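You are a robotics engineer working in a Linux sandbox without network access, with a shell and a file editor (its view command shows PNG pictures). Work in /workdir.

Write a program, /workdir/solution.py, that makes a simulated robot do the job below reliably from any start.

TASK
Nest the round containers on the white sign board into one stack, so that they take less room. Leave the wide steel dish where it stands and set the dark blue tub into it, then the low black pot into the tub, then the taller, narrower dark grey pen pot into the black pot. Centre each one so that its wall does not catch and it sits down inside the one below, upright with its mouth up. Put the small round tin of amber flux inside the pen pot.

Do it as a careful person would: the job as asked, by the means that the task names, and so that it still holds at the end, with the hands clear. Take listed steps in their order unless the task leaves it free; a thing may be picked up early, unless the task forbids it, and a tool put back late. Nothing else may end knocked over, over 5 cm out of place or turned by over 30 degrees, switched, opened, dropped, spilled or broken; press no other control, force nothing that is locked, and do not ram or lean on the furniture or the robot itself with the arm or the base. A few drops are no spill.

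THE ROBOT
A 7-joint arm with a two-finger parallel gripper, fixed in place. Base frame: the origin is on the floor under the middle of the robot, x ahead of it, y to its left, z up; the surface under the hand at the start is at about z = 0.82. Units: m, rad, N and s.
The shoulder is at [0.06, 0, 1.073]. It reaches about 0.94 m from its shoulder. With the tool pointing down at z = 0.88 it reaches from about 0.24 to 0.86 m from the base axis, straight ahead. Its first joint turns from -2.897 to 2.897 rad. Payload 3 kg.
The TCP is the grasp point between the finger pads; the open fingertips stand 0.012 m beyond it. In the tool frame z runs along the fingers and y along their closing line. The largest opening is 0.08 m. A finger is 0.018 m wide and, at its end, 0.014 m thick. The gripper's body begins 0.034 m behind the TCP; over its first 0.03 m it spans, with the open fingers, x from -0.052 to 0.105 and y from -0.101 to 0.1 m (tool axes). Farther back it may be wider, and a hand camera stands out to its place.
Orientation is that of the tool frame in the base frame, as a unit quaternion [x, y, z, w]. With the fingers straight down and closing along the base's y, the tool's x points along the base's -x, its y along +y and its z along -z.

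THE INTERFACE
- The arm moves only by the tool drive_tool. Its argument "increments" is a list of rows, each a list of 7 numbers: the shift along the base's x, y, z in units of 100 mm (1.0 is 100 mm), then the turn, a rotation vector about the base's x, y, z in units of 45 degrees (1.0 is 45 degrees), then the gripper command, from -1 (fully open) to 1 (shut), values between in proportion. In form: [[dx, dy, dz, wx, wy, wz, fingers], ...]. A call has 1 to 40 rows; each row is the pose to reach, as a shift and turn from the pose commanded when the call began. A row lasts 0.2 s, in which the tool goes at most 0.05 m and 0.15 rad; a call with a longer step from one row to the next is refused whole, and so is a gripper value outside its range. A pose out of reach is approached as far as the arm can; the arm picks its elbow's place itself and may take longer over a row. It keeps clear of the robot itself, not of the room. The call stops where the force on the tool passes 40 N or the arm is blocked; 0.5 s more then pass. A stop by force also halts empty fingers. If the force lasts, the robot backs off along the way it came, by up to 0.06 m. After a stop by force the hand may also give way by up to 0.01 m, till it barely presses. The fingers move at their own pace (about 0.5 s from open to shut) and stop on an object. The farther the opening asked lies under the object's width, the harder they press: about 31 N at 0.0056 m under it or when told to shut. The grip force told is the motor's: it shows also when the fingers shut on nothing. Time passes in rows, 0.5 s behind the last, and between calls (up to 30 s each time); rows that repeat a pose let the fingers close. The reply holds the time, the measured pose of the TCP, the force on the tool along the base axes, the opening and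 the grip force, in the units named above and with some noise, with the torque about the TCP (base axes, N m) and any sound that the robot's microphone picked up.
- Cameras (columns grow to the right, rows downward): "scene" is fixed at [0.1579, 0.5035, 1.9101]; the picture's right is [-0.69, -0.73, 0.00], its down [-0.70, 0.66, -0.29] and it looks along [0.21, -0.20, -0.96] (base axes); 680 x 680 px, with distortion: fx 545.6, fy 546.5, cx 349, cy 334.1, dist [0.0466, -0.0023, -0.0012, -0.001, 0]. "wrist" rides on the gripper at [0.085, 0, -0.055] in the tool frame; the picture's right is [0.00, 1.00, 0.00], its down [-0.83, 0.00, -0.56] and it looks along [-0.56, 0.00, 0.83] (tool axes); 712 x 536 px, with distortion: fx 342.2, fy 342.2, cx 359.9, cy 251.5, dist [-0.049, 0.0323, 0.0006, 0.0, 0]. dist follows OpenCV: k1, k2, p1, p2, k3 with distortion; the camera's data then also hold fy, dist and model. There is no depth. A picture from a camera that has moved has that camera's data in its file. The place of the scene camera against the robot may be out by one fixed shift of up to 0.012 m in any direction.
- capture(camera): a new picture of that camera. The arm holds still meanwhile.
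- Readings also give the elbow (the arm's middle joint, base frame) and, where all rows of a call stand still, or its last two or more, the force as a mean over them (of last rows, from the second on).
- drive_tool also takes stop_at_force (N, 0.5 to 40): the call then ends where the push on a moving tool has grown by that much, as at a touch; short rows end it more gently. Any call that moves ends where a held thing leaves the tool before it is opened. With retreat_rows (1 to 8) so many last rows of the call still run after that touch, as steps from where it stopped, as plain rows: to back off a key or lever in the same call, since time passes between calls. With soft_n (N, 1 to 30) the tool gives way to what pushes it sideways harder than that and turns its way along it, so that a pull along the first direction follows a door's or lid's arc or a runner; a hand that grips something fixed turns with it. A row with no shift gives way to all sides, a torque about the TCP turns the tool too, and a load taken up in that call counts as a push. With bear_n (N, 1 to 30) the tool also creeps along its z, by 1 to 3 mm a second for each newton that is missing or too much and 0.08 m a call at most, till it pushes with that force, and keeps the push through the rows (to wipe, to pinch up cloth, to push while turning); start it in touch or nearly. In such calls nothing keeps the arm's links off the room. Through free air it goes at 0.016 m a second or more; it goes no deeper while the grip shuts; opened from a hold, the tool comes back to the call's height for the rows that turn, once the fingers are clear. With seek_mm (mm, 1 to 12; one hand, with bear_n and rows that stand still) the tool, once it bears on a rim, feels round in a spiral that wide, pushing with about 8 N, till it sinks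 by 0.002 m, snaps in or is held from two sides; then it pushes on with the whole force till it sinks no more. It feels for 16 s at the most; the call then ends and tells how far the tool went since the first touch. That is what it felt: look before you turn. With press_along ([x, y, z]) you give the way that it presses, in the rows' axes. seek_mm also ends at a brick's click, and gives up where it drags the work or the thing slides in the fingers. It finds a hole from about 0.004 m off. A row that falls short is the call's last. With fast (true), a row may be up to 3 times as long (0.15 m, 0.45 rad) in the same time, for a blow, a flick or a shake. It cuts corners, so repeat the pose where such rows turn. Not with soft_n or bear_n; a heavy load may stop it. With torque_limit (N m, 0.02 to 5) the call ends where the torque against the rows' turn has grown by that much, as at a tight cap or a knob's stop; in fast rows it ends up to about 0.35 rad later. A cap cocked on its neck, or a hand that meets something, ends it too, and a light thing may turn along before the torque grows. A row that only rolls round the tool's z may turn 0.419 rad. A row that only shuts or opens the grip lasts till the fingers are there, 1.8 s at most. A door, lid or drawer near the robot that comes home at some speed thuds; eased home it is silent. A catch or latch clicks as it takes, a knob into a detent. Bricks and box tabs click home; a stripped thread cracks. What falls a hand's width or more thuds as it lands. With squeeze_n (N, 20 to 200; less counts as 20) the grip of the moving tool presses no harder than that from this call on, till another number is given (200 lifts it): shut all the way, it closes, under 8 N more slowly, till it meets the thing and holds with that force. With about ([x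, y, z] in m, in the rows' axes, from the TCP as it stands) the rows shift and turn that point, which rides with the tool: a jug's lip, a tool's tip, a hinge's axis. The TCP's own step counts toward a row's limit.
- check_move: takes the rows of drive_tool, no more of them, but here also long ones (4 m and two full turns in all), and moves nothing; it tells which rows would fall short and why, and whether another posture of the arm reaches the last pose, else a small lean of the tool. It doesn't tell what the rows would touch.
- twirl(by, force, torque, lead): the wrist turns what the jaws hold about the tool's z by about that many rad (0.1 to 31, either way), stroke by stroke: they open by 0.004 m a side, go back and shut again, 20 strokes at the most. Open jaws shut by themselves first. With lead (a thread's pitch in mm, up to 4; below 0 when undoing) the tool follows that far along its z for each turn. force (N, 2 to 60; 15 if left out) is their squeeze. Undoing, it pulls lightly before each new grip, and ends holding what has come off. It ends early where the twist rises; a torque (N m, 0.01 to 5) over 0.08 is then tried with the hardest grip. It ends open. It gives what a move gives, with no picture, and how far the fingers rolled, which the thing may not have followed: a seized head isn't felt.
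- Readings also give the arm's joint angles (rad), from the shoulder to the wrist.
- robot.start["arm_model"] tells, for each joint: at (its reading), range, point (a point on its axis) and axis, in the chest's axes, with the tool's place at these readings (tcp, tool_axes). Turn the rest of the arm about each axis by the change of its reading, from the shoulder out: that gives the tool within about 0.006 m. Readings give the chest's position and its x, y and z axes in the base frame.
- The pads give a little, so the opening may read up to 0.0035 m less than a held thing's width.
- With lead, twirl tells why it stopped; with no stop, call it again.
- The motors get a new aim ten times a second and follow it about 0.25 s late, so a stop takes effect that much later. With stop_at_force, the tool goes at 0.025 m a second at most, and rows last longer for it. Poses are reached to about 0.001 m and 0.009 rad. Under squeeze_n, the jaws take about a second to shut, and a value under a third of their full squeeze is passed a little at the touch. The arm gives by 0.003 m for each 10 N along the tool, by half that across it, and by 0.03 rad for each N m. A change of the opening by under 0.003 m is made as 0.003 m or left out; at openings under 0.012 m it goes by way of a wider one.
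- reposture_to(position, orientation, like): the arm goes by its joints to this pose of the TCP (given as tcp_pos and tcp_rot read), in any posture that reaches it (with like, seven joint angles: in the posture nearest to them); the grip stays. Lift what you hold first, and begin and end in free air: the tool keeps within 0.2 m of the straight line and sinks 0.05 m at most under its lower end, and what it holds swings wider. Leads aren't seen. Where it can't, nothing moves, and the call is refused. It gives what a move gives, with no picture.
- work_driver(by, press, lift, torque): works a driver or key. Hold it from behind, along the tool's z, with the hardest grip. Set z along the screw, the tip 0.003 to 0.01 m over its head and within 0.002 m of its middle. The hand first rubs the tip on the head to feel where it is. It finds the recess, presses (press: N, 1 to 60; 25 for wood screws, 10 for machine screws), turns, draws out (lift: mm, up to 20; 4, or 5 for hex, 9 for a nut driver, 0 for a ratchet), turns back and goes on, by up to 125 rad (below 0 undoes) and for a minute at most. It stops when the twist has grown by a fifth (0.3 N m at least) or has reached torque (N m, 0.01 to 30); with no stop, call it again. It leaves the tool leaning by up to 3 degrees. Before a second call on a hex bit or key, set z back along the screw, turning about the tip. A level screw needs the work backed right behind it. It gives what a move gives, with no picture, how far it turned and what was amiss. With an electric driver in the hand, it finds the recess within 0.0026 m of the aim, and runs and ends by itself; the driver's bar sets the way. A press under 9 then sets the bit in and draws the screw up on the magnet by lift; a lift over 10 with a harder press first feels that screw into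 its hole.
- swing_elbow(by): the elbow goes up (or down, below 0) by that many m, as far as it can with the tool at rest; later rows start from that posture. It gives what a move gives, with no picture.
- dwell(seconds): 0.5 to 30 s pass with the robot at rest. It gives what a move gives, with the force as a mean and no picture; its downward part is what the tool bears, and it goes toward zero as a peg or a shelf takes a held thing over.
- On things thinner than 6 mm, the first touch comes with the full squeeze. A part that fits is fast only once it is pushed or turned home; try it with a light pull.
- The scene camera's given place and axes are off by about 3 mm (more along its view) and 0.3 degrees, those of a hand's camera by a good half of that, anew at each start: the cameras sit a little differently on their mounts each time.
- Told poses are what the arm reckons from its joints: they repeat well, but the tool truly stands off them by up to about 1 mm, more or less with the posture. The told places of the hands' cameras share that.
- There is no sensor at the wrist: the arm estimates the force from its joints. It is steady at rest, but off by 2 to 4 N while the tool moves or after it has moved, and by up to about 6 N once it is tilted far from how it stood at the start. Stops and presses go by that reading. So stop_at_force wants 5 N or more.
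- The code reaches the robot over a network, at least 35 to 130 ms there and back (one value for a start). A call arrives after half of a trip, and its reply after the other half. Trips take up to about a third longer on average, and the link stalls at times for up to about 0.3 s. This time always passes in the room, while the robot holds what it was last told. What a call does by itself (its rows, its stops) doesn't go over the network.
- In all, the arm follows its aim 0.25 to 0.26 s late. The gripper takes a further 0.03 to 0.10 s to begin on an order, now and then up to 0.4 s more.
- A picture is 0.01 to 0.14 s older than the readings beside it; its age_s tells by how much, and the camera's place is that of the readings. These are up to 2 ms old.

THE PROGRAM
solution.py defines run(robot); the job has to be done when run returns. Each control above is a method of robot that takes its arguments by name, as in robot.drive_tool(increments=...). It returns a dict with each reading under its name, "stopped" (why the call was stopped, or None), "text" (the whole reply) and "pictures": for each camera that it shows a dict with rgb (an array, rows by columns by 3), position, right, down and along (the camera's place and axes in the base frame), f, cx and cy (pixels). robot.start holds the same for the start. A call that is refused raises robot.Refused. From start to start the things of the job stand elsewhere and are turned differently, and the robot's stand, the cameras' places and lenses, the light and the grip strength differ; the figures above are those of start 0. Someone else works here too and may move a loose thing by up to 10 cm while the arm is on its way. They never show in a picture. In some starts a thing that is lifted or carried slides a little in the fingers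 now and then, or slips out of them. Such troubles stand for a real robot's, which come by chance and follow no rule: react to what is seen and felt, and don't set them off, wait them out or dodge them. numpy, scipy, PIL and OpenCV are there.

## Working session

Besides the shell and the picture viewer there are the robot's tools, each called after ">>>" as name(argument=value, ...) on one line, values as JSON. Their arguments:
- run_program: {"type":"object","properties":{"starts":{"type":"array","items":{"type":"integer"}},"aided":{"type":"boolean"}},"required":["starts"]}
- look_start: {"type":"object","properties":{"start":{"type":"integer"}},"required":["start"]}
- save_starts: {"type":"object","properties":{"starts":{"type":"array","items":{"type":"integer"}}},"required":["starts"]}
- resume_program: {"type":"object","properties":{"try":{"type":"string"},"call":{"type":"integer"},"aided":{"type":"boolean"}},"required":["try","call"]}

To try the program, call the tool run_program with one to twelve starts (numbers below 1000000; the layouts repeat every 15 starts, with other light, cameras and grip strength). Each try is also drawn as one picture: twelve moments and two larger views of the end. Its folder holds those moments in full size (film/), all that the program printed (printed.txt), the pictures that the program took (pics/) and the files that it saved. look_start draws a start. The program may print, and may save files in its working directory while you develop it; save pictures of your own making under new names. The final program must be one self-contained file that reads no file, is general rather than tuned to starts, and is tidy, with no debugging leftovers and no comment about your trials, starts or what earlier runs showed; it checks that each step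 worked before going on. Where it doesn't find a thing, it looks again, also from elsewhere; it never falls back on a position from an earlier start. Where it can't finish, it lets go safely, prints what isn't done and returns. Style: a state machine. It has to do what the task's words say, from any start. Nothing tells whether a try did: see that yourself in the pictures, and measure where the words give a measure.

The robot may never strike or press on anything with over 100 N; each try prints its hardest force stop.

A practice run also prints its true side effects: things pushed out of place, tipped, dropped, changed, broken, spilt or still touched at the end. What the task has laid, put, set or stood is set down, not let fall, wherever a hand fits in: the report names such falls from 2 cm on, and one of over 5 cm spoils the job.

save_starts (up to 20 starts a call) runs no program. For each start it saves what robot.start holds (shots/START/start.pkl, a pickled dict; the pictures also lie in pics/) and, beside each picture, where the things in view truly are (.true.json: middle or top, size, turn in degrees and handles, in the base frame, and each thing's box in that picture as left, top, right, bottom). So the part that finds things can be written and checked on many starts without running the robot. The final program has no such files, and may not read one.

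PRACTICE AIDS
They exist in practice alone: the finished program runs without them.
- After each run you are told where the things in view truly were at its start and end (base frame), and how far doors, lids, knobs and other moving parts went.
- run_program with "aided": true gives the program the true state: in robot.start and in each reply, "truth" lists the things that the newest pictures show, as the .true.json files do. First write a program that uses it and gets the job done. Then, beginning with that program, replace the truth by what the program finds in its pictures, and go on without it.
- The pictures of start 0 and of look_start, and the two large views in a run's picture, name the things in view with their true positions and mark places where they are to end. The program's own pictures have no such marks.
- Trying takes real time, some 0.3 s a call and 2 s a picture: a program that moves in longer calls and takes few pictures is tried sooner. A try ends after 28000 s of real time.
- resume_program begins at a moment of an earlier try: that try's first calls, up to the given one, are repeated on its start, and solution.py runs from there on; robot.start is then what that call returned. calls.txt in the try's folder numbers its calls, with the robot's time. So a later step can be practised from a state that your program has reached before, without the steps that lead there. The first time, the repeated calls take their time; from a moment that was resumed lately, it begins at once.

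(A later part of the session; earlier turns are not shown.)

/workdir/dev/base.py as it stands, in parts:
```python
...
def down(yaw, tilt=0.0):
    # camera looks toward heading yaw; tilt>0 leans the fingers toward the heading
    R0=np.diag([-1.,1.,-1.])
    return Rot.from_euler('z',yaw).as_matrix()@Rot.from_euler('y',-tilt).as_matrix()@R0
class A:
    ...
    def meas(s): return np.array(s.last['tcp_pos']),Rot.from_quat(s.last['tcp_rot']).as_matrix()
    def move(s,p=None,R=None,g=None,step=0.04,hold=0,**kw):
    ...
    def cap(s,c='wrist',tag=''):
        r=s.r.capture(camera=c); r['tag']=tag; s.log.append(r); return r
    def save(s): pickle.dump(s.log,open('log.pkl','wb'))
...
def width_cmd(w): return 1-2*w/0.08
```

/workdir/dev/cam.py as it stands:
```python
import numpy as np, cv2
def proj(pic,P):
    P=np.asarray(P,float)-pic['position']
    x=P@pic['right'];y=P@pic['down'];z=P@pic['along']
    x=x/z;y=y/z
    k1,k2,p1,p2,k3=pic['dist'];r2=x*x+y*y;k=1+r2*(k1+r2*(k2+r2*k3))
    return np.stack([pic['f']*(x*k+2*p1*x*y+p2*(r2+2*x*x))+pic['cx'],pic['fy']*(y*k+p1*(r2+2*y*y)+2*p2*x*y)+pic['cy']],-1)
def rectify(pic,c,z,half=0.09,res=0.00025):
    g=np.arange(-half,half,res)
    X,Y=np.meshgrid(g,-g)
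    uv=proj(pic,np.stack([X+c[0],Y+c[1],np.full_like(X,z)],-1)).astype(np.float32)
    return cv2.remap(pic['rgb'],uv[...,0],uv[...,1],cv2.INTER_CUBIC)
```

```bash
cd /workdir; grep -E "SHUT|HELD" runs/004_start8/printed.txt | sed -e "s/'name': '[a-z ]*', //; s/'size': \[[^]]*\], //"; python3 -c "
import pickle,cv2,numpy as np
L=[r for r in pickle.load(open('runs/004_start8/log.pkl','rb')) if 'held' in r['tag']]
ims=[cv2.resize((255*(r['pictures']['wrist']['rgb'][:,:,::-1]/255.)**0.7).astype(np.uint8),None,fx=0.7,fy=0.7,interpolation=cv2.INTER_AREA) for r in L]
cv2.imwrite('/tmp/a.png',np.vstack([np.hstack(ims[:4]),np.hstack(ims[4:])]))
"
```

```text
SHUT tub 0 0.008 0.0081 {'centre': [0.605, 0.078, 0.844], 'yaw': 70.0, 'tilt': 0, 'foot_top_z': [0.82, 0.867]}
HELD tub 0 0.008 0.0066 [-0.2, -1.1, 0.6] {'centre': [0.603, 0.087, 0.862], 'yaw': 68.0, 'tilt': 20, 'foot_top_z': [0.807, 0.916]}
SHUT tub 0 0.018 0.0093 {'centre': [0.602, 0.079, 0.845], 'yaw': 67.0, 'tilt': 1, 'foot_top_z': [0.819, 0.87]}
HELD tub 0 0.018 0.0063 [-1.4, -0.2, 1.9] {'centre': [0.598, 0.088, 0.862], 'yaw': 64.0, 'tilt': 20, 'foot_top_z': [0.807, 0.917]}
SHUT tub 0.2 0.018 0.0057 {'centre': [0.598, 0.077, 0.844], 'yaw': 61.0, 'tilt': 0, 'foot_top_z': [0.82, 0.868]}
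HELD tub 0.2 0.018 0.0048 [-0.3, -0.1, -0.7] {'centre': [0.597, 0.081, 0.872], 'yaw': 60.0, 'tilt': 11, 'foot_top_z': [0.831, 0.913]}
SHUT scrap pot 0 0.008 0.0066 {'centre': [0.73, 0.251, 0.848], 'yaw': 39.0, 'tilt': 1, 'foot_top_z': [0.82, 0.875]}
HELD scrap pot 0 0.008 0.0042 [-0.6, -0.5, 1.0] {'centre': [0.724, 0.268, 0.865], 'yaw': 36.0, 'tilt': 31, 'foot_top_z': [0.81, 0.921]}
SHUT scrap pot 0 0.018 0.0066 {'centre': [0.729, 0.254, 0.849], 'yaw': 42.0, 'tilt': 3, 'foot_top_z': [0.819, 0.879]}
HELD scrap pot 0 0.018 0.0051 [-1.3, -0.4, -0.3] {'centre': [0.725, 0.261, 0.876], 'yaw': 42.0, 'tilt': 15, 'foot_top_z': [0.834, 0.918]}
SHUT scrap pot 0.15 0.018 0.0054 {'centre': [0.727, 0.261, 0.848], 'yaw': 44.0, 'tilt': 1, 'foot_top_z': [0.82, 0.875]}
HELD scrap pot 0.15 0.018 0.0048 [-0.4, 0.1, 0.7] {'centre': [0.727, 0.263, 0.882], 'yaw': 44.0, 'tilt': 6, 'foot_top_z': [0.848, 0.916]}
SHUT pen pot 0 0.018 0.0042 {'centre': [0.145, 0.434, 0.869], 'yaw': -93.0, 'tilt': 0, 'foot_top_z': [0.82, 0.918]}
HELD pen pot 0 0.018 0.0042 [-0.4, -0.9, -1.8] {'centre': [0.144, 0.434, 0.908], 'yaw': -93.0, 'tilt': 0, 'foot_top_z': [0.859, 0.958]}
SHUT tin 0 0.003 0.0036 {'centre': [0.269, 0.644, 0.828], 'yaw': -138.0, 'tilt': 0, 'foot_top_z': [0.82, 0.836]}
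HELD tin 0 0.003 0.0036 [-1.4, -1.3, 0.4] {'centre': [0.269, 0.644, 0.869], 'yaw': -138.0, 'tilt': 0, 'foot_top_z': [0.861, 0.877]}
```

View /tmp/a.png

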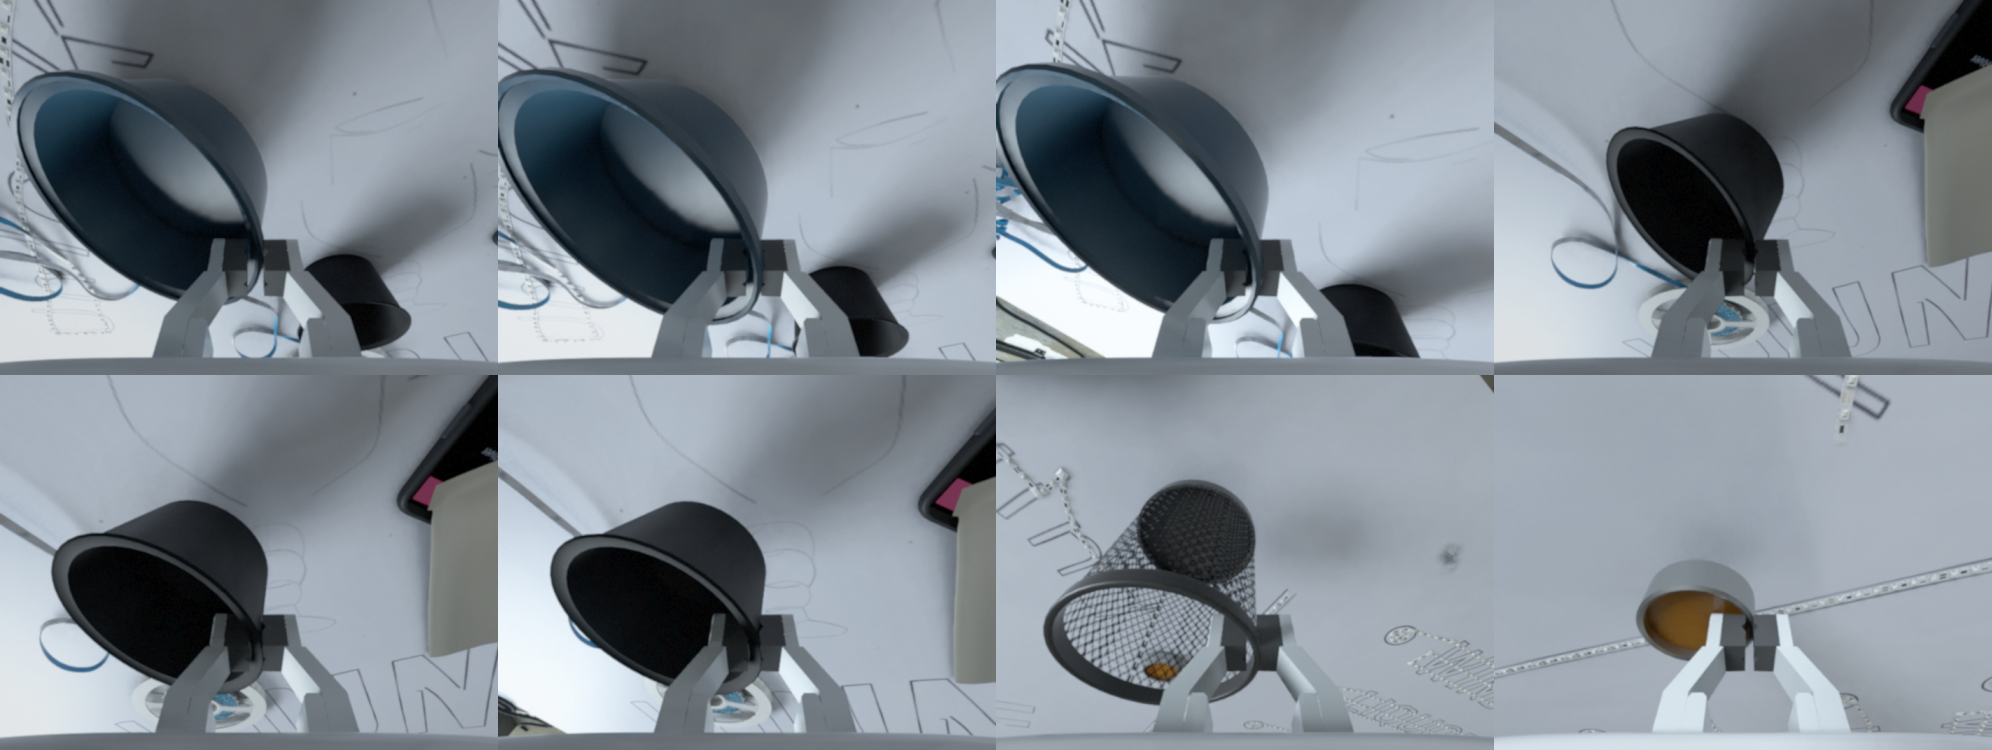

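```bash
cd /workdir; cat dev/base.py > solution.py; cat >> solution.py <<'EOF'
def run(robot):
    a=A(robot)
    K={}
    def see(tag,c='wrist'):
        r=a.cap(c,tag)
        for t in r['truth']: K[t['name']]=t
        return r
    def T(n): return {x:y for x,y in [t for k,t in K.items() if n in k][0].items() if x not in('size',)}
    for t in robot.start['truth']: K[t['name']]=t
    for n,rr,top,lean,depth,base in [('tub',0.066,0.867,0.40,0.012,'dish'),('scrap pot',0.047,0.874,0.25,0.020,'tub'),('pen pot',0.038,0.918,0,0.018,'scrap pot'),('tin',0.0245,0.836,0,0.003,'pen pot')]:
        c=np.array(T(n)['centre']); yaw=np.arctan2(c[1],c[0]-0.06)
        R=down(yaw); v=R[:,1]
        a.move([a.p[0],a.p[1],1.05]); a.move([c[0],c[1],1.05],R,g=-1)
        a.move([c[0],c[1],top+0.08],R,g=-1); see(n+' pre'); c=np.array(T(n)['centre'])
        Rl=Rot.from_rotvec(np.cross([0,0,1],v)*lean).as_matrix()@R
        rim=c+v*rr; rim[2]=top
        p=rim+Rl[:,2]*(depth-0.012)
        a.move(p-Rl[:,2]*0.035,Rl,g=width_cmd(0.024)); a.move(p,step=0.01,hold=1)
        a.move(g=1.0,hold=3); see(n+' shut'); print('SHUT',a.last['width'],T(n))
        a.move(p+[0,0,0.06],step=0.01,hold=3); see(n+' held'); print('HELD',a.last['width'],a.last['contact_force'],T(n))
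        off=np.array(T(n)['centre'])-a.meas()[0]
        b=np.array(T(base)['centre']); btop=T(base)['foot_top_z'][1]
        y2=np.arctan2(b[1],b[0]-0.06)-(0.8 if n=='tub' else 0); Q=Rot.from_euler('z',y2-yaw).as_matrix(); off=Q@off
        h=(top-0.82)/2
        z=max(btop+h+0.03-off[2],1.0)
        a.move([a.p[0],a.p[1],z]); a.move([b[0]-off[0],b[1]-off[1],z],Q@a.R,step=0.03,hold=2); see(n+' over')
        off=np.array(T(n)['centre'])-a.meas()[0]; b=np.array(T(base)['centre']); print('OVER',T(n),T(base))
        if n=='tin':
            a.move([b[0]-off[0]+0.005*a.R[0,1]*-1,b[1]-off[1]+0.005*a.R[1,1]*-1,btop+h+0.005-off[2]],step=0.01,hold=1); see('tin low'); print('LOW',T(n),T(base))
            a.move([a.p[0],a.p[1],btop+0.004],step=0.003,stop_at_force=5);see('tin in'); print('IN',T(n),T(base))
        else:
            a.move([b[0]-off[0],b[1]-off[1],btop+h+0.005-off[2]],step=0.01,hold=1); see(n+' low'); print('LOW',T(n),T(base))
            a.move([a.p[0],a.p[1],0.825+h-off[2]],step=0.003,stop_at_force=6); see(n+' in'); print('IN',a.last['tcp_pos'],T(n),T(base))
        a.move(g=width_cmd(0.0125),hold=3); see(n+' open'); print('OPEN',a.last['width'],T(n),T(base))
        a.move(a.p-a.R[:,2]*0.04,step=0.01)
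        a.move([b[0],b[1],a.p[2]+0.05],down(y2),g=-1);see(n+' done'); print('DONE',T(n),T(base))
    a.move([a.p[0],a.p[1],1.1])
    a.save()
EOF
```

```text
(no output)
```

>>> run_program(starts=[14], aided=true)

```text
start 14: the program crashed; ended at 105 s after 82 calls; force stops 0; side effects: none; picture: runs/005_start14/film.png
truly, at the start (base frame, m): blue plastic tub middle [0.5, 0.09, 0.845], turned -73.0 degrees; steel parts dish middle [0.375, 0.356, 0.841], turned -91.0 degrees; black scrap pot middle [0.674, 0.409, 0.847], turned -21.0 degrees; pen pot middle [0.27, 0.519, 0.87], turned -113.0 degrees; tin of rosin flux middle [0.277, 0.666, 0.828], turned 115.0 degrees
truly, at the end (base frame, m): blue plastic tub middle [0.373, 0.357, 0.857], turned -80.0 degrees; steel parts dish middle [0.375, 0.356, 0.841], turned -92.0 degrees; black scrap pot middle [0.374, 0.355, 0.865], turned -6.0 degrees; pen pot middle [0.375, 0.355, 0.911], turned -133.0 degrees; tin of rosin flux middle [0.311, 0.594, 0.828], turned 115.0 degrees
truly, parts that move: black smartphone side button slides from 0 (shut) to 1 (open) mm: -0 at the start, -0 to -0 on the way, -0 at the end
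21, 0.8452] [-0.586, 0.81, 0.002, -0.002] F [1.1, 0.2, -0.1] T [-0.11, 0.08, 0.27] w 0.0237 0.0 None t 89.4 []
mv [0.2537 0.6736 0.845 ] -> [0.2542, 0.6721, 0.8452] [-0.586, 0.81, 0.002, -0.002] F [1.1, 0.1, 0.0] T [-0.1, 0.08, 0.27] w 0.0 32.2 None t 90.9 []
SHUT 0.0 {'name': 'tin of rosin flux', 'centre': [0.311, 0.594, 0.828], 'yaw': 115.0, 'tilt': 0, 'foot_top_z': [0.82, 0.836]}
mv [0.2537 0.6736 0.905 ] -> [0.254, 0.6725, 0.9056] [-0.586, 0.81, 0.002, -0.002] F [0.5, -0.8, 0.7] T [-0.05, 0.02, -0.08] w 0.0 32.4 None t 93.5 []
HELD 0.0 [0.5, -0.8, 0.7] {'name': 'tin of rosin flux', 'centre': [0.311, 0.594, 0.828], 'yaw': 115.0, 'tilt': 0, 'foot_top_z': [0.82, 0.836]}
mv [0.2537 0.6736 1.0766] -> [0.2538, 0.6729, 1.0768] [-0.586, 0.81, 0.002, -0.002] F [-0.1, -2.4, 0.1] T [0.26, -0.11, 0.02] w 0.0 32.9 None t 95.2 []
mv [0.3541 0.4497 1.0766] -> [0.3544, 0.4489, 1.0764] [-0.41, 0.912, 0.001, 0.0] F [1.1, -1.5, 1.7] T [-0.03, 0.04, 0.22] w 0.0 32.5 None t 98.0 []
OVER {'name': 'tin of rosin flux', 'centre': [0.311, 0.594, 0.828], 'yaw': 115.0, 'tilt': 0, 'foot_top_z': [0.82, 0.836]} {'name': 'pen pot', 'centre': [0.375, 0.355, 0.911], 'yaw': -133.0, 'tilt': 1, 'foot_top_z': [0.862, 0.961]}
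mv [0.4221 0.2066 1.2224] -> [0.4224, 0.2058, 1.2229] [-0.41, 0.912, 0.001, 0.0] F [0.5, -0.3, -1.3] T [-0.01, 0.06, -0.04] w 0.0 32.5 None t 104.8 []
LOW {'name': 'tin of rosin flux', 'centre': [0.311, 0.594, 0.828], 'yaw': 115.0, 'tilt': 0, 'foot_top_z': [0.82, 0.836]} {'name': 'pen pot', 'centre': [0.375, 0.355, 0.911], 'yaw': -133.0, 'tilt': 1, 'foot_top_z': [0.862, 0.961]}
Traceback (most recent call last):
  File "solution.py", line 61, in run
    a.move([a.p[0],a.p[1],btop+0.004],step=0.003,stop_at_force=5);see('tin in'); print('IN',T(n),T(base))
    ~~~~~~^^^^^^^^^^^^^^^^^^^^^^^^^^^^^^^^^^^^^^^^^^^^^^^^^^^^^^^
  File "solution.py", line 19, in move
    s.last=s.r.drive_tool(increments=[[float(x) for x in r] for r in rows],**kw)
           ~~~~~~~~~~~~~~^^^^^^^^^^^^^^^^^^^^^^^^^^^^^^^^^^^^^^^^^^^^^^^^^^^^^^^
Refused: the rows must be a list of 1 to 40 entries
```

```bash
cd /workdir; grep -E "^[A-Z]{2,} " runs/005_start14/printed.txt | sed -e "s/'name': //g; s/'centre': //g; s/'foot_top_z'://g; s/'//g" | head -21; grep stopped runs/005_start14/printed.txt | cut -c1-200; python3 -c "
import pickle,cv2,numpy as np,glob
f=sorted(glob.glob('runs/005_start14/pics/*wrist.png'))[1:]
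print(len(f))
ims=[cv2.resize((255*(cv2.imread(f[i])/255.)**0.7).astype(np.uint8),None,fx=0.7,fy=0.7,interpolation=cv2.INTER_AREA) for i in [2,4,5,7, 10,12,13,15, 18,20,21,23]]
cv2.imwrite('/tmp/a.png',np.vstack([np.hstack(ims[:4]),np.hstack(ims[4:8]),np.hstack(ims[8:])]))
"
```

```text
SHUT 0.006 {blue plastic tub, [0.503, 0.09, 0.845], yaw: -71.0, tilt: 1,  [0.82, 0.871]}
HELD 0.0057 [2.0, -1.3, 0.5] {blue plastic tub, [0.503, 0.091, 0.901], yaw: -70.0, tilt: 4,  [0.873, 0.93]}
OVER {blue plastic tub, [0.375, 0.356, 0.974], yaw: -79.0, tilt: 4,  [0.944, 1.003]} {steel parts dish, [0.375, 0.356, 0.841], yaw: -91.0, tilt: 0,  [0.82, 0.862]}
LOW {blue plastic tub, [0.375, 0.355, 0.89], yaw: -79.0, tilt: 5,  [0.861, 0.92]} {steel parts dish, [0.375, 0.356, 0.841], yaw: -91.0, tilt: 0,  [0.82, 0.862]}
IN [0.3685, 0.4208, 0.8791] {blue plastic tub, [0.376, 0.355, 0.858], yaw: -79.0, tilt: 0,  [0.834, 0.881]} {steel parts dish, [0.375, 0.356, 0.841], yaw: -91.0, tilt: 0,  [0.82, 0.862]}
OPEN 0.0131 {blue plastic tub, [0.376, 0.355, 0.857], yaw: -79.0, tilt: 0,  [0.834, 0.881]} {steel parts dish, [0.375, 0.356, 0.841], yaw: -92.0, tilt: 0,  [0.82, 0.862]}
DONE {blue plastic tub, [0.376, 0.355, 0.857], yaw: -79.0, tilt: 0,  [0.834, 0.881]} {steel parts dish, [0.375, 0.356, 0.841], yaw: -92.0, tilt: 0,  [0.82, 0.862]}
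SHUT 0.0039 {black scrap pot, [0.674, 0.41, 0.849], yaw: -21.0, tilt: 2,  [0.819, 0.879]}
HELD 0.0039 [3.1, -0.3, 2.2] {black scrap pot, [0.674, 0.409, 0.909], yaw: -21.0, tilt: 2,  [0.879, 0.94]}
OVER {black scrap pot, [0.375, 0.354, 0.983], yaw: -6.0, tilt: 2,  [0.953, 1.013]} {blue plastic tub, [0.376, 0.355, 0.857], yaw: -79.0, tilt: 0,  [0.834, 0.881]}
LOW {black scrap pot, [0.375, 0.355, 0.912], yaw: -6.0, tilt: 2,  [0.882, 0.942]} {blue plastic tub, [0.376, 0.355, 0.857], yaw: -79.0, tilt: 0,  [0.834, 0.881]}
IN [0.3411, 0.3837, 0.8832] {black scrap pot, [0.376, 0.355, 0.867], yaw: -6.0, tilt: 3,  [0.837, 0.898]} {blue plastic tub, [0.376, 0.355, 0.857], yaw: -79.0, tilt: 0,  [0.834, 0.881]}
OPEN 0.0126 {black scrap pot, [0.374, 0.355, 0.865], yaw: -6.0, tilt: 0,  [0.838, 0.892]} {blue plastic tub, [0.373, 0.357, 0.857], yaw: -79.0, tilt: 0,  [0.834, 0.881]}
DONE {black scrap pot, [0.374, 0.355, 0.865], yaw: -6.0, tilt: 0,  [0.838, 0.892]} {blue plastic tub, [0.373, 0.357, 0.857], yaw: -79.0, tilt: 0,  [0.834, 0.881]}
SHUT 0.0051 {pen pot, [0.269, 0.519, 0.87], yaw: -113.0, tilt: 1,  [0.82, 0.92]}
HELD 0.0051 [2.0, -1.2, -3.1] {pen pot, [0.269, 0.519, 0.929], yaw: -113.0, tilt: 1,  [0.879, 0.979]}
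OVER {pen pot, [0.374, 0.356, 0.972], yaw: -133.0, tilt: 1,  [0.922, 1.021]} {black scrap pot, [0.374, 0.355, 0.865], yaw: -6.0, tilt: 0,  [0.838, 0.892]}
LOW {pen pot, [0.375, 0.355, 0.946], yaw: -133.0, tilt: 1,  [0.896, 0.995]} {black scrap pot, [0.374, 0.355, 0.865], yaw: -6.0, tilt: 0,  [0.838, 0.892]}
IN [0.3468, 0.3803, 0.9532] {pen pot, [0.375, 0.355, 0.911], yaw: -133.0, tilt: 1,  [0.861, 0.961]} {black scrap pot, [0.374, 0.355, 0.865], yaw: -6.0, tilt: 0,  [0.838, 0.892]}
OPEN 0.0122 {pen pot, [0.375, 0.355, 0.911], yaw: -133.0, tilt: 1,  [0.862, 0.961]} {black scrap pot, [0.374, 0.355, 0.865], yaw: -6.0, tilt: 0,  [0.838, 0.892]}
DONE {pen pot, [0.375, 0.355, 0.911], yaw: -133.0, tilt: 1,  [0.862, 0.961]} {black scrap pot, [0.374, 0.355, 0.865], yaw: -6.0, tilt: 0,  [0.838, 0.892]}
mv [0.3682 0.42   0.8744] -> [0.3685, 0.4208, 0.8791] [-0.023, 0.979, -0.203, 0.007] F [2.4, -0.8, 1.6] T [-0.04, 0.18, 0.09] w 0.006 42.0 stopped in row 14: the force on the tool changed by as much a
mv [0.3417 0.3844 0.8685] -> [0.3411, 0.3837, 0.8832] [-0.406, 0.906, -0.111, 0.046] F [1.1, -0.5, 1.6] T [0.2, 0.24, 0.1] w 0.0037 42.3 stopped in row 18: the force on the tool changed by as much as 
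mv [0.3467 0.3796 0.9159] -> [0.3468, 0.3803, 0.9532] [-0.41, 0.912, -0.001, 0.003] F [2.5, -0.4, 1.8] T [0.02, 0.34, 0.14] w 0.0051 42.3 stopped in row 14: the force on the tool changed by as much as
29
```

View /tmp/a.png

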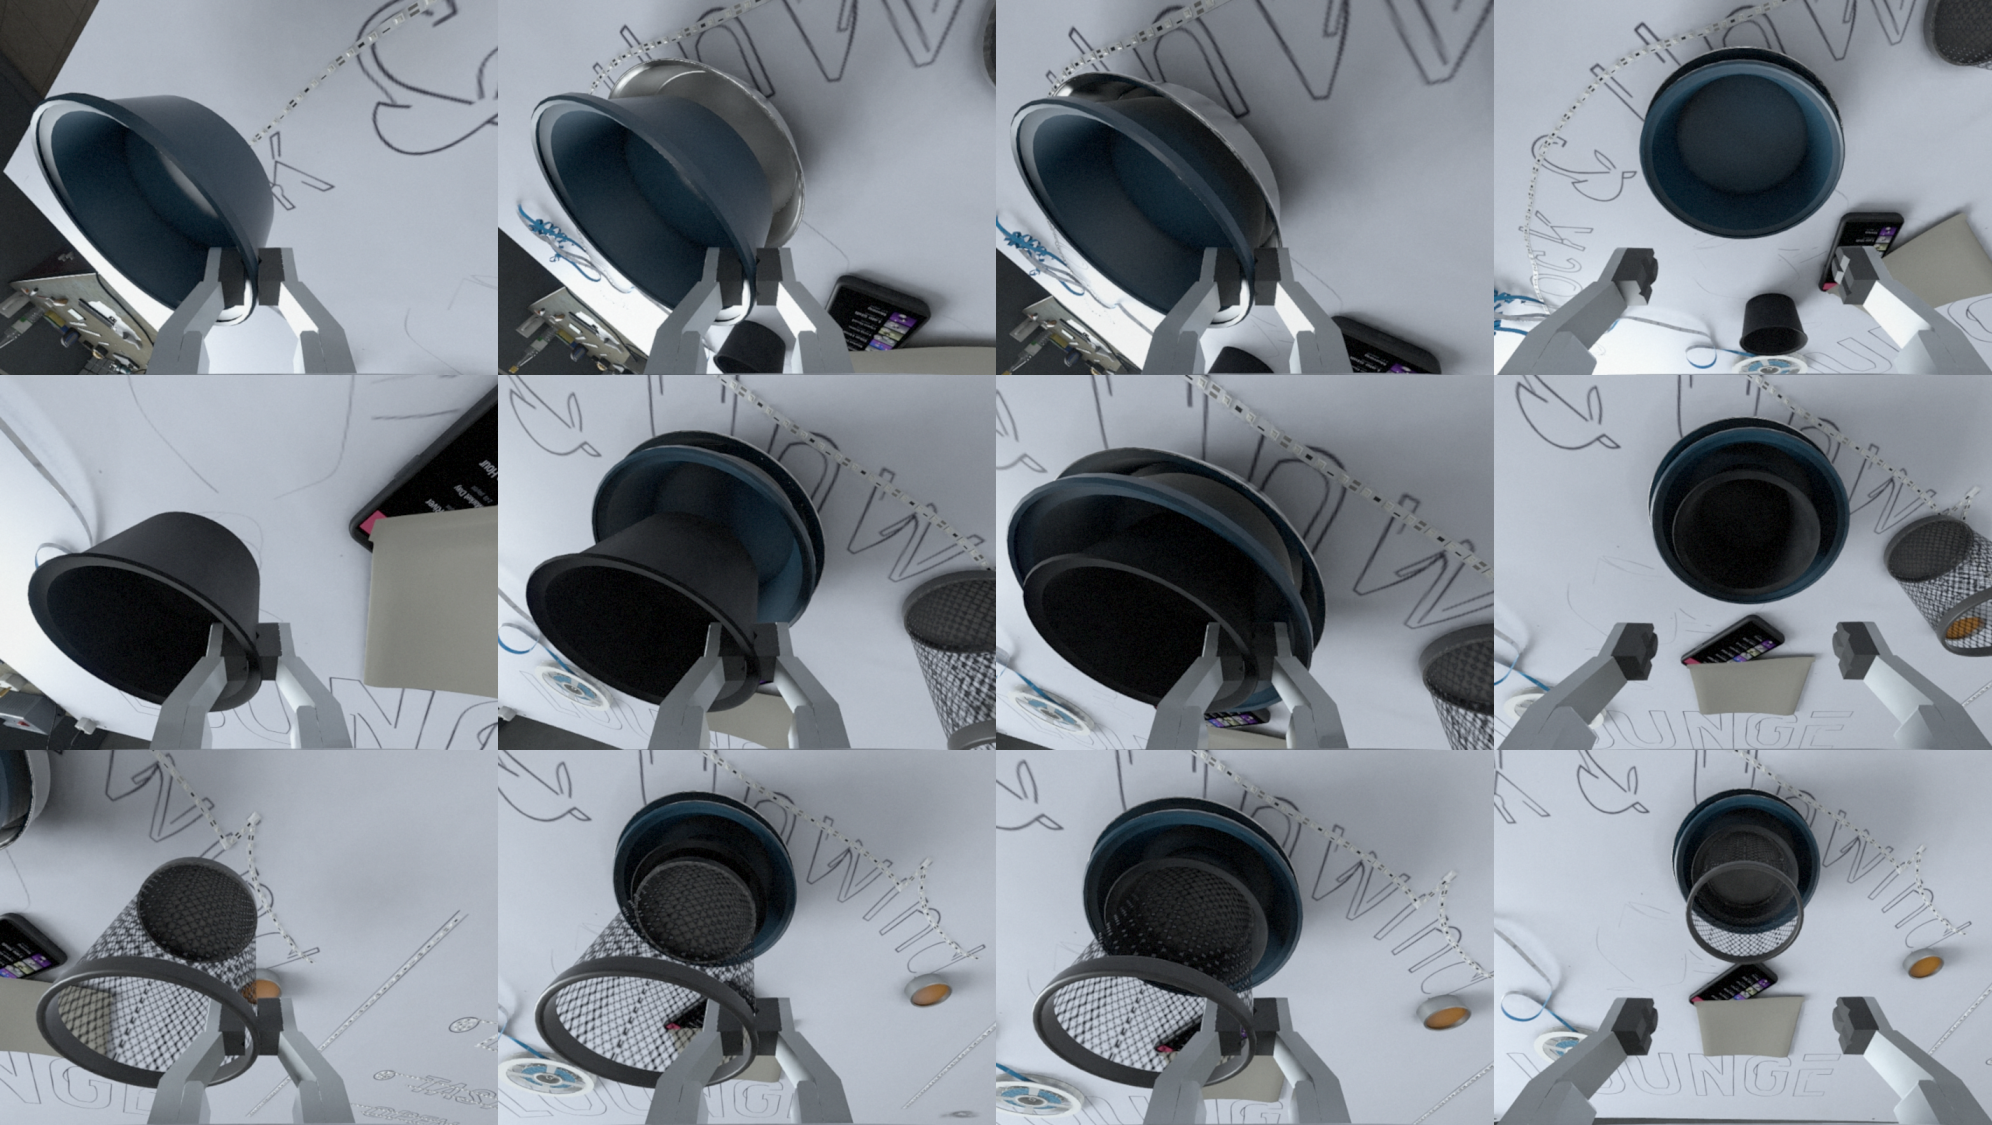

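```bash
cd /workdir; cat > /tmp/v.py <<'EOF'
import sys;sys.path.insert(0,'dev')
from cam import *
import pickle
L=pickle.load(open('runs/004_start8/log.pkl','rb'))
r=[r for r in L if r['tag']=='tin held'][0]; pic=r['pictures']['wrist']
from scipy.spatial.transform import Rotation as Rot
R=Rot.from_quat([0.856, -0.517, 0.0, 0.0]).as_matrix(); p=np.array([0.248, 0.6332, 0.8853])
print(R.T@(pic['position']-p), R.T@pic['along'],R.T@pic['right'])
res=0.0001
Y,Z=np.meshgrid(np.arange(-0.06,0.04,res),np.arange(-0.045,0.035,res))
P=np.stack([np.full_like(Y,0.0095),Y,Z],-1)@R.T+p
uv=proj(pic,P).astype(np.float32)
im=cv2.remap(pic['rgb'],uv[...,0],uv[...,1],cv2.INTER_CUBIC)[:,:,::-1].copy()
for y in np.arange(-0.06,0.04,0.01):
    u=int(round((y+0.06)/res)); cv2.line(im,(u,0),(u,800),(0,0,255),1); cv2.putText(im,'%d'%round(y*1000),(u+2,15),0,0.5,(0,0,255))
for z in np.arange(-0.04,0.035,0.01):
    u=int(round((z+0.045)/res)); cv2.line(im,(0,u),(1000,u),(0,0,255),1); cv2.putText(im,'%d'%round(z*1000),(2,u-2),0,0.5,(0,0,255))
cv2.imwrite('/tmp/a.png',im)
EOF
python3 /tmp/v.py; sed -n 66,76p runs/005_start14/calls.txt
```

```text
[ 8.52549218e-02  9.11278218e-05 -5.56000000e-02] [-5.63166537e-01  3.19041524e-04  8.26400000e-01] [-2.63297018e-04  9.99995005e-01 -6.00000000e-04]
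66 80.8 s capture
67 81.5 s drive_tool
68 84.7 s drive_tool
69 86.8 s drive_tool
70 86.9 s capture
71 87.8 s drive_tool
72 89.4 s drive_tool
73 90.9 s drive_tool
74 91.0 s capture
75 93.5 s drive_tool
76 93.6 s capture
```

View /tmp/a.png

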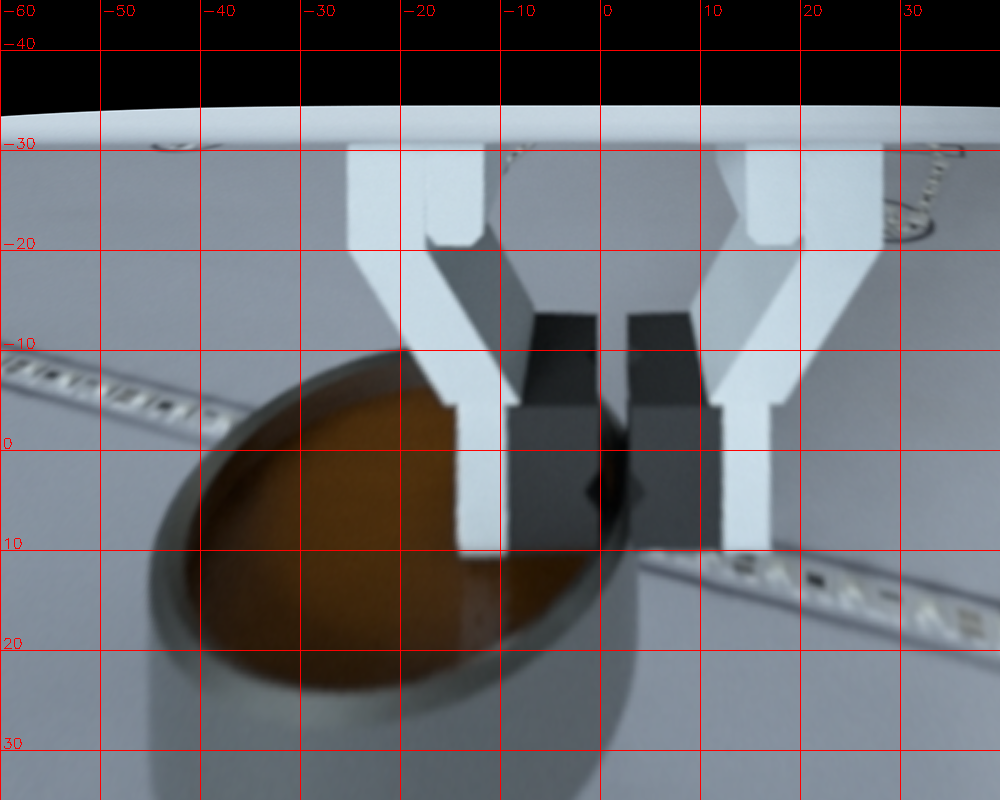

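```bash
cd /workdir; cat dev/base.py > solution.py; cat >> solution.py <<'EOF'
def run(robot):
    a=A(robot)
    K={}
    def see(tag,c='wrist'):
        r=a.cap(c,tag)
        for t in r['truth']: K[t['name']]=t
        return r
    def T(n): return {x:y for x,y in [t for k,t in K.items() if n in k][0].items() if x not in('size',)}
    n='tin';base='pen pot';rr=0.0237;top=0.836
    see('s'); see('s','scene')
    for i in range(3):
        c=np.array(T(n)['centre']); yaw=np.arctan2(c[1],c[0]-0.06)
        R=down(yaw); v=R[:,1]
        p=c+v*rr; p[2]=top+0.012-0.0034
        a.move(p+[0,0,0.03],R,g=width_cmd(0.024)); see('pre'); see('s','scene')
        if np.linalg.norm(c-T(n)['centre'])<0.002: break
    a.move(p,step=0.01,hold=1)
    a.move(g=1.0,hold=3); see(n+' shut'); print('SHUT',a.last['width'],T(n))
    a.move(p+[0,0,0.17],step=0.03,hold=1); see(n+' held'); print('HELD',a.last['width'],a.last['contact_force'],T(n))
    b=np.array(T(base)['centre']); btop=T(base)['foot_top_z'][1]
    y2=np.arctan2(b[1],b[0]-0.06); R=down(y2); v=R[:,1]; al=np.radians(19)
    Rl=Rot.from_rotvec(np.cross([0,0,1],v)*-al).as_matrix()@R
    p=b+v*0.0115; p[2]=btop+0.05
    a.move(p,Rl,step=0.03,hold=2); see('over'); print('OVER',T(n),T(base))
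    p[2]=btop+0.01; a.move(p,step=0.005,hold=1); see('low'); print('LOW',T(n),T(base))
    p[2]=btop-0.03; a.move(p,step=0.002,stop_at_force=5); see('in'); print('IN',a.last['tcp_pos'],T(n),T(base))
    a.move(a.p+[0,0,0.002],hold=1)
    a.move(a.p-v*0.002,g=width_cmd(0.0125),hold=3); see('open'); print('OPEN',a.last['text'],T(n),T(base))
    a.move(a.p+[0,0,0.05],step=0.01)
    a.move([b[0],b[1],btop+0.08],down(y2),g=-1);see(n+' done'); print('DONE',T(n),T(base))
    a.save()
EOF
```

```text
(no output)
```

>>> resume_program(try="runs/005_start14", call=69, aided=true)

```text
start 14: the program ran to its end; ended at 110 s after 25 calls; force stops 0; side effects: none; picture: runs/006_start14/film.png
truly, at the start (base frame, m): blue plastic tub middle [0.5, 0.09, 0.845], turned -73.0 degrees; steel parts dish middle [0.375, 0.356, 0.841], turned -91.0 degrees; black scrap pot middle [0.674, 0.409, 0.847], turned -21.0 degrees; pen pot middle [0.27, 0.519, 0.87], turned -113.0 degrees; tin of rosin flux middle [0.277, 0.666, 0.828], turned 115.0 degrees
truly, at the end (base frame, m): blue plastic tub middle [0.373, 0.357, 0.857], turned -80.0 degrees; steel parts dish middle [0.375, 0.356, 0.841], turned -92.0 degrees; black scrap pot middle [0.374, 0.356, 0.865], turned -6.0 degrees; pen pot middle [0.374, 0.356, 0.911], turned -133.0 degrees; tin of rosin flux middle [0.378, 0.354, 0.874], turned 94.0 degrees; black smartphone side button middle [0.567, 0.472, 0.825], slid to -0.0 (shut 0.0, open 0.001); black smartphone middle [0.542, 0.509, 0.825], turned -89.0 degrees; silver foil pouch middle [0.603, 0.62, 0.825]
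truly, parts that move: black smartphone side button slides from 0 (shut) to 1 (open) mm: -0 at the start, -0 to -0 on the way, -0 at the end
.862, 0.961]}
mv [0.3664 0.3626 0.971 ] -> [0.3666, 0.3625, 0.9703] [-0.405, 0.899, 0.149, -0.068] F [1.0, -1.9, 0.4] T [0.05, 0.05, 0.05] w 0.0037 42.4 None t 100.0 []
LOW {'name': 'tin of rosin flux', 'centre': [0.379, 0.351, 0.948], 'yaw': 92.0, 'tilt': 19, 'foot_top_z': [0.928, 0.967]} {'name': 'pen pot', 'centre': [0.375, 0.355, 0.911], 'yaw': -133.0, 'tilt': 1, 'foot_top_z': [0.862, 0.961]}
mv [0.3664 0.3626 0.931 ] -> [0.367, 0.3629, 0.9407] [-0.405, 0.899, 0.149, -0.068] F [0.8, -0.8, 0.7] T [0.05, 0.02, 0.22] w 0.0037 41.6 stopped in row 18: the force on the tool changed by as much as was asked; the commanded pose now lies on the row's line, as far along as the tool got t 104.2 []
IN [0.367, 0.3629, 0.9407] {'name': 'tin of rosin flux', 'centre': [0.38, 0.352, 0.918], 'yaw': 92.0, 'tilt': 19, 'foot_top_z': [0.898, 0.937]} {'name': 'pen pot', 'centre': [0.374, 0.356, 0.911], 'yaw': -133.0, 'tilt': 1, 'foot_top_z': [0.861, 0.961]}
mv [0.367  0.3629 0.9427] -> [0.3672, 0.3629, 0.9426] [-0.405, 0.899, 0.149, -0.068] F [0.9, -0.9, -0.2] T [0.07, 0.01, 0.13] w 0.0037 42.0 None t 105.2 []
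mv [0.3685 0.3616 0.9427] -> [0.3685, 0.3616, 0.9425] [-0.405, 0.899, 0.149, -0.068] F [0.2, -0.9, 0.7] T [-0.02, -0.09, 0.13] w 0.0126 0.1 None t 106.6 []
OPEN time: 106.6
tcp_pos: [0.3685, 0.3616, 0.9425]
tcp_rot: [-0.405, 0.899, 0.149, -0.068]
contact_force: [0.2, -0.9, 0.7]
mean force: [0.25, -0.87, 0.72]
torque: [-0.02, -0.09, 0.13]
width: 0.0126
grip_force: 0.1
joint angles: [0.766, 0.003, 0.017, 2.431, 0.475, 0.787, -0.414]
elbow: [0.1189, 0.0591, 1.389]
joints allow a turn about the tool's z of: [2.443, -3.142]
chest position: [-0.0001, 0.0001, 1.0731]
chest axes: [[1.0, 0.0, 0.0], [0.0, 1.0, 0.0], [0.0, 0.0, 1.0]] {'name': 'tin of rosin flux', 'centre': [0.378, 0.354, 0.874], 'yaw': 94.0, 'tilt': 1, 'foot_top_z': [0.866, 0.883]} {'name': 'pen pot', 'centre': [0.374, 0.356, 0.911], 'yaw': -133.0, 'tilt': 1, 'foot_top_z': [0.861, 0.961]}
mv [0.3685 0.3616 0.9927] -> [0.3682, 0.3614, 0.9932] [-0.405, 0.899, 0.15, -0.068] F [-2.5, -2.0, 0.6] T [0.03, -0.39, -0.23] w 0.0126 0.0 None t 108.4 []
mv [0.375 0.355 1.041] -> [0.375, 0.3549, 1.0419] [-0.408, 0.913, 0.001, 0.0] F [0.7, -0.3, -0.7] T [-0.08, -0.03, 0.07] w 0.08 0.1 None t 109.6 []
DONE {'name': 'tin of rosin flux', 'centre': [0.378, 0.354, 0.874], 'yaw': 94.0, 'tilt': 1, 'foot_top_z': [0.866, 0.883]} {'name': 'pen pot', 'centre': [0.374, 0.356, 0.911], 'yaw': -133.0, 'tilt': 1, 'foot_top_z': [0.861, 0.961]}
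```

```bash
cd /workdir; cat dev/base.py > solution.py; cat >> solution.py <<'EOF'
def run(robot):
    a=A(robot)
    K={}
    def see(tag,c='wrist'):
        r=a.cap(c,tag)
        for t in r['truth']: K[t['name']]=t
        return r
    def T(n): return {x:y for x,y in [t for k,t in K.items() if n in k][0].items() if x not in('size',)}
    n='tin';base='pen pot';top=0.836
    see('s'); see('s','scene')
    for i in range(3):
        c=np.array(T(n)['centre']); yaw=np.arctan2(c[1],c[0]-0.06)
        R=down(yaw); v=R[:,1]
        p=c.copy(); p[2]=0.838
        a.move(p+[0,0,0.03],R,g=-1); see('pre'); see('s','scene')
        if np.linalg.norm(c-T(n)['centre'])<0.002: break
    a.move(p,step=0.01,hold=1)
    a.move(g=1.0,hold=3); see(n+' shut'); print('SHUT',a.last['width'],T(n))
    a.move(p+[0,0,0.17],step=0.03,hold=1); see(n+' held'); print('HELD',a.last['width'],a.last['contact_force'],T(n))
    b=np.array(T(base)['centre']); btop=T(base)['foot_top_z'][1]
    y2=np.arctan2(b[1],b[0]-0.06); R=down(y2)
    p=b.copy(); p[2]=btop+0.05
    a.move(p,R,step=0.03,hold=2); see('over'); print('OVER',T(n),T(base))
    p[2]=btop-0.01; a.move(p,step=0.002,stop_at_force=5); see('in'); print('IN',a.last['tcp_pos'],T(n),T(base))
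    a.move(a.p+[0,0,0.002],hold=1)
    a.move(a.p,g=width_cmd(0.062),hold=3); see('open'); print('OPEN',a.last['text'],T(n),T(base))
    a.move([b[0],b[1],btop+0.08],down(y2),g=-1);see(n+' done'); print('DONE',T(n),T(base))
    a.save()
EOF
```

```text
(no output)
```

>>> resume_program(try="runs/005_start14", call=69, aided=true)

```text
start 14: the program ran to its end; ended at 106 s after 22 calls; force stops 0; side effects: none; picture: runs/007_start14/film.png
truly, at the start (base frame, m): blue plastic tub middle [0.5, 0.09, 0.845], turned -73.0 degrees; steel parts dish middle [0.375, 0.356, 0.841], turned -91.0 degrees; black scrap pot middle [0.674, 0.409, 0.847], turned -21.0 degrees; pen pot middle [0.27, 0.519, 0.87], turned -113.0 degrees; tin of rosin flux middle [0.277, 0.666, 0.828], turned 115.0 degrees
truly, at the end (base frame, m): blue plastic tub middle [0.373, 0.357, 0.857], turned -80.0 degrees; steel parts dish middle [0.375, 0.356, 0.841], turned -92.0 degrees; black scrap pot middle [0.375, 0.356, 0.865], turned -6.0 degrees; pen pot middle [0.375, 0.356, 0.912], turned -133.0 degrees; tin of rosin flux middle [0.382, 0.359, 0.874], turned 96.0 degrees; black smartphone side button middle [0.567, 0.472, 0.825], slid to -0.0 (shut 0.0, open 0.001); black smartphone middle [0.542, 0.509, 0.825], turned -89.0 degrees; silver foil pouch middle [0.603, 0.62, 0.825]
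truly, parts that move: black smartphone side button slides from 0 (shut) to 1 (open) mm: -0 at the start, -0 to -0 on the way, -0 at the end
 0.0504 42.0 None t 94.6 []
HELD 0.0504 [0.9, -1.7, 0.3] {'name': 'tin of rosin flux', 'centre': [0.311, 0.594, 0.998], 'yaw': 115.0, 'tilt': 0, 'foot_top_z': [0.99, 1.006]}
mv [0.375 0.355 1.011] -> [0.3757, 0.355, 1.0113] [-0.411, 0.912, -0.002, 0.002] F [1.4, -0.9, -0.5] T [0.09, 0.1, -0.09] w 0.0504 41.9 None t 97.4 []
OVER {'name': 'tin of rosin flux', 'centre': [0.375, 0.355, 1.002], 'yaw': 96.0, 'tilt': 0, 'foot_top_z': [0.994, 1.01]} {'name': 'pen pot', 'centre': [0.375, 0.355, 0.911], 'yaw': -133.0, 'tilt': 1, 'foot_top_z': [0.862, 0.961]}
mv [0.375 0.355 0.951] -> [0.3749, 0.3552, 0.9723] [-0.411, 0.912, -0.002, 0.002] F [-1.0, -0.5, 1.4] T [0.01, -0.24, 0.27] w 0.0504 42.2 stopped in row 21: the force on the tool changed by as much as was asked; the commanded pose now lies on the row's line, as far along as the tool got t 102.3 []
IN [0.3749, 0.3552, 0.9723] {'name': 'tin of rosin flux', 'centre': [0.375, 0.355, 0.963], 'yaw': 96.0, 'tilt': 0, 'foot_top_z': [0.955, 0.971]} {'name': 'pen pot', 'centre': [0.375, 0.356, 0.911], 'yaw': -133.0, 'tilt': 1, 'foot_top_z': [0.861, 0.96]}
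mv [0.3749 0.3552 0.9743] -> [0.375, 0.3552, 0.9747] [-0.411, 0.912, -0.002, 0.002] F [-0.1, 0.2, -0.7] T [-0.09, -0.09, 0.09] w 0.0504 42.1 None t 103.3 []
mv [0.3749 0.3552 0.9743] -> [0.375, 0.3552, 0.9747] [-0.411, 0.912, -0.002, 0.002] F [-0.2, 0.1, -0.3] T [-0.08, -0.1, 0.08] w 0.0623 0.1 None t 104.8 []
OPEN time: 104.8
tcp_pos: [0.375, 0.3552, 0.9747]
tcp_rot: [-0.411, 0.912, -0.002, 0.002]
contact_force: [-0.2, 0.1, -0.3]
mean force: [-0.04, 0.17, -0.37]
torque: [-0.08, -0.1, 0.08]
width: 0.0623
grip_force: 0.1
joint angles: [0.826, -0.082, 0.021, 2.436, -0.005, 0.785, 0.003]
elbow: [0.0969, 0.0431, 1.3952]
joints allow a turn about the tool's z of: [2.094, -3.665]
chest position: [-0.0001, 0.0001, 1.0731]
chest axes: [[1.0, 0.0, 0.0], [0.0, 1.0, 0.0], [0.0, 0.0, 1.0]] {'name': 'tin of rosin flux', 'centre': [0.382, 0.359, 0.874], 'yaw': 96.0, 'tilt': 1, 'foot_top_z': [0.866, 0.883]} {'name': 'pen pot', 'centre': [0.375, 0.356, 0.912], 'yaw': -133.0, 'tilt': 1, 'foot_top_z': [0.862, 0.961]}
mv [0.375 0.355 1.041] -> [0.3748, 0.3548, 1.0419] [-0.411, 0.912, 0.002, 0.0] F [0.3, -1.0, 1.8] T [0.06, -0.05, 0.02] w 0.08 0.1 None t 105.9 []
DONE {'name': 'tin of rosin flux', 'centre': [0.382, 0.359, 0.874], 'yaw': 96.0, 'tilt': 1, 'foot_top_z': [0.866, 0.883]} {'name': 'pen pot', 'centre': [0.375, 0.356, 0.912], 'yaw': -133.0, 'tilt': 1, 'foot_top_z': [0.862, 0.961]}
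```

>>> save_starts(starts=[20,21,22,23,24,25,26,27,28,29,30,31,32,33,34,35,36,37,38,39])

```text
shots/20: start.pkl, pics/000_scene.true.json, pics/000_wrist.true.json
shots/21: start.pkl, pics/000_scene.true.json, pics/000_wrist.true.json
shots/22: start.pkl, pics/000_scene.true.json, pics/000_wrist.true.json
shots/23: start.pkl, pics/000_scene.true.json, pics/000_wrist.true.json
shots/24: start.pkl, pics/000_scene.true.json, pics/000_wrist.true.json
shots/25: start.pkl, pics/000_scene.true.json, pics/000_wrist.true.json
shots/26: start.pkl, pics/000_scene.true.json, pics/000_wrist.true.json
shots/27: start.pkl, pics/000_scene.true.json, pics/000_wrist.true.json
shots/28: start.pkl, pics/000_scene.true.json, pics/000_wrist.true.json
shots/29: start.pkl, pics/000_scene.true.json, pics/000_wrist.true.json
shots/30: start.pkl, pics/000_scene.true.json, pics/000_wrist.true.json
shots/31: start.pkl, pics/000_scene.true.json, pics/000_wrist.true.json
shots/32: start.pkl, pics/000_scene.true.json, pics/000_wrist.true.json
shots/33: start.pkl, pics/000_scene.true.json, pics/000_wrist.true.json
shots/34: start.pkl, pics/000_scene.true.json, pics/000_wrist.true.json
shots/35: start.pkl, pics/000_scene.true.json, pics/000_wrist.true.json
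shots/36: start.pkl, pics/000_scene.true.json, pics/000_wrist.true.json
shots/37: start.pkl, pics/000_scene.true.json, pics/000_wrist.true.json
shots/38: start.pkl, pics/000_scene.true.json, pics/000_wrist.true.json
shots/39: start.pkl, pics/000_scene.true.json, pics/000_wrist.true.json
```

>>> save_starts(starts=[40,41,42,43,44,45,46,47,48,49,50,51,52,53,54,55,56,57,58,59])

```text
shots/40: start.pkl, pics/000_scene.true.json, pics/000_wrist.true.json
shots/41: start.pkl, pics/000_scene.true.json, pics/000_wrist.true.json
shots/42: start.pkl, pics/000_scene.true.json, pics/000_wrist.true.json
shots/43: start.pkl, pics/000_scene.true.json, pics/000_wrist.true.json
shots/44: start.pkl, pics/000_scene.true.json, pics/000_wrist.true.json
shots/45: start.pkl, pics/000_scene.true.json, pics/000_wrist.true.json
shots/46: start.pkl, pics/000_scene.true.json, pics/000_wrist.true.json
shots/47: start.pkl, pics/000_scene.true.json, pics/000_wrist.true.json
shots/48: start.pkl, pics/000_scene.true.json, pics/000_wrist.true.json
shots/49: start.pkl, pics/000_scene.true.json, pics/000_wrist.true.json
shots/50: start.pkl, pics/000_scene.true.json, pics/000_wrist.true.json
shots/51: start.pkl, pics/000_scene.true.json, pics/000_wrist.true.json
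shots/52: start.pkl, pics/000_scene.true.json, pics/000_wrist.true.json
shots/53: start.pkl, pics/000_scene.true.json, pics/000_wrist.true.json
shots/54: start.pkl, pics/000_scene.true.json, pics/000_wrist.true.json
shots/55: start.pkl, pics/000_scene.true.json, pics/000_wrist.true.json
shots/56: start.pkl, pics/000_scene.true.json, pics/000_wrist.true.json
shots/57: start.pkl, pics/000_scene.true.json, pics/000_wrist.true.json
shots/58: start.pkl, pics/000_scene.true.json, pics/000_wrist.true.json
shots/59: start.pkl, pics/000_scene.true.json, pics/000_wrist.true.json
```

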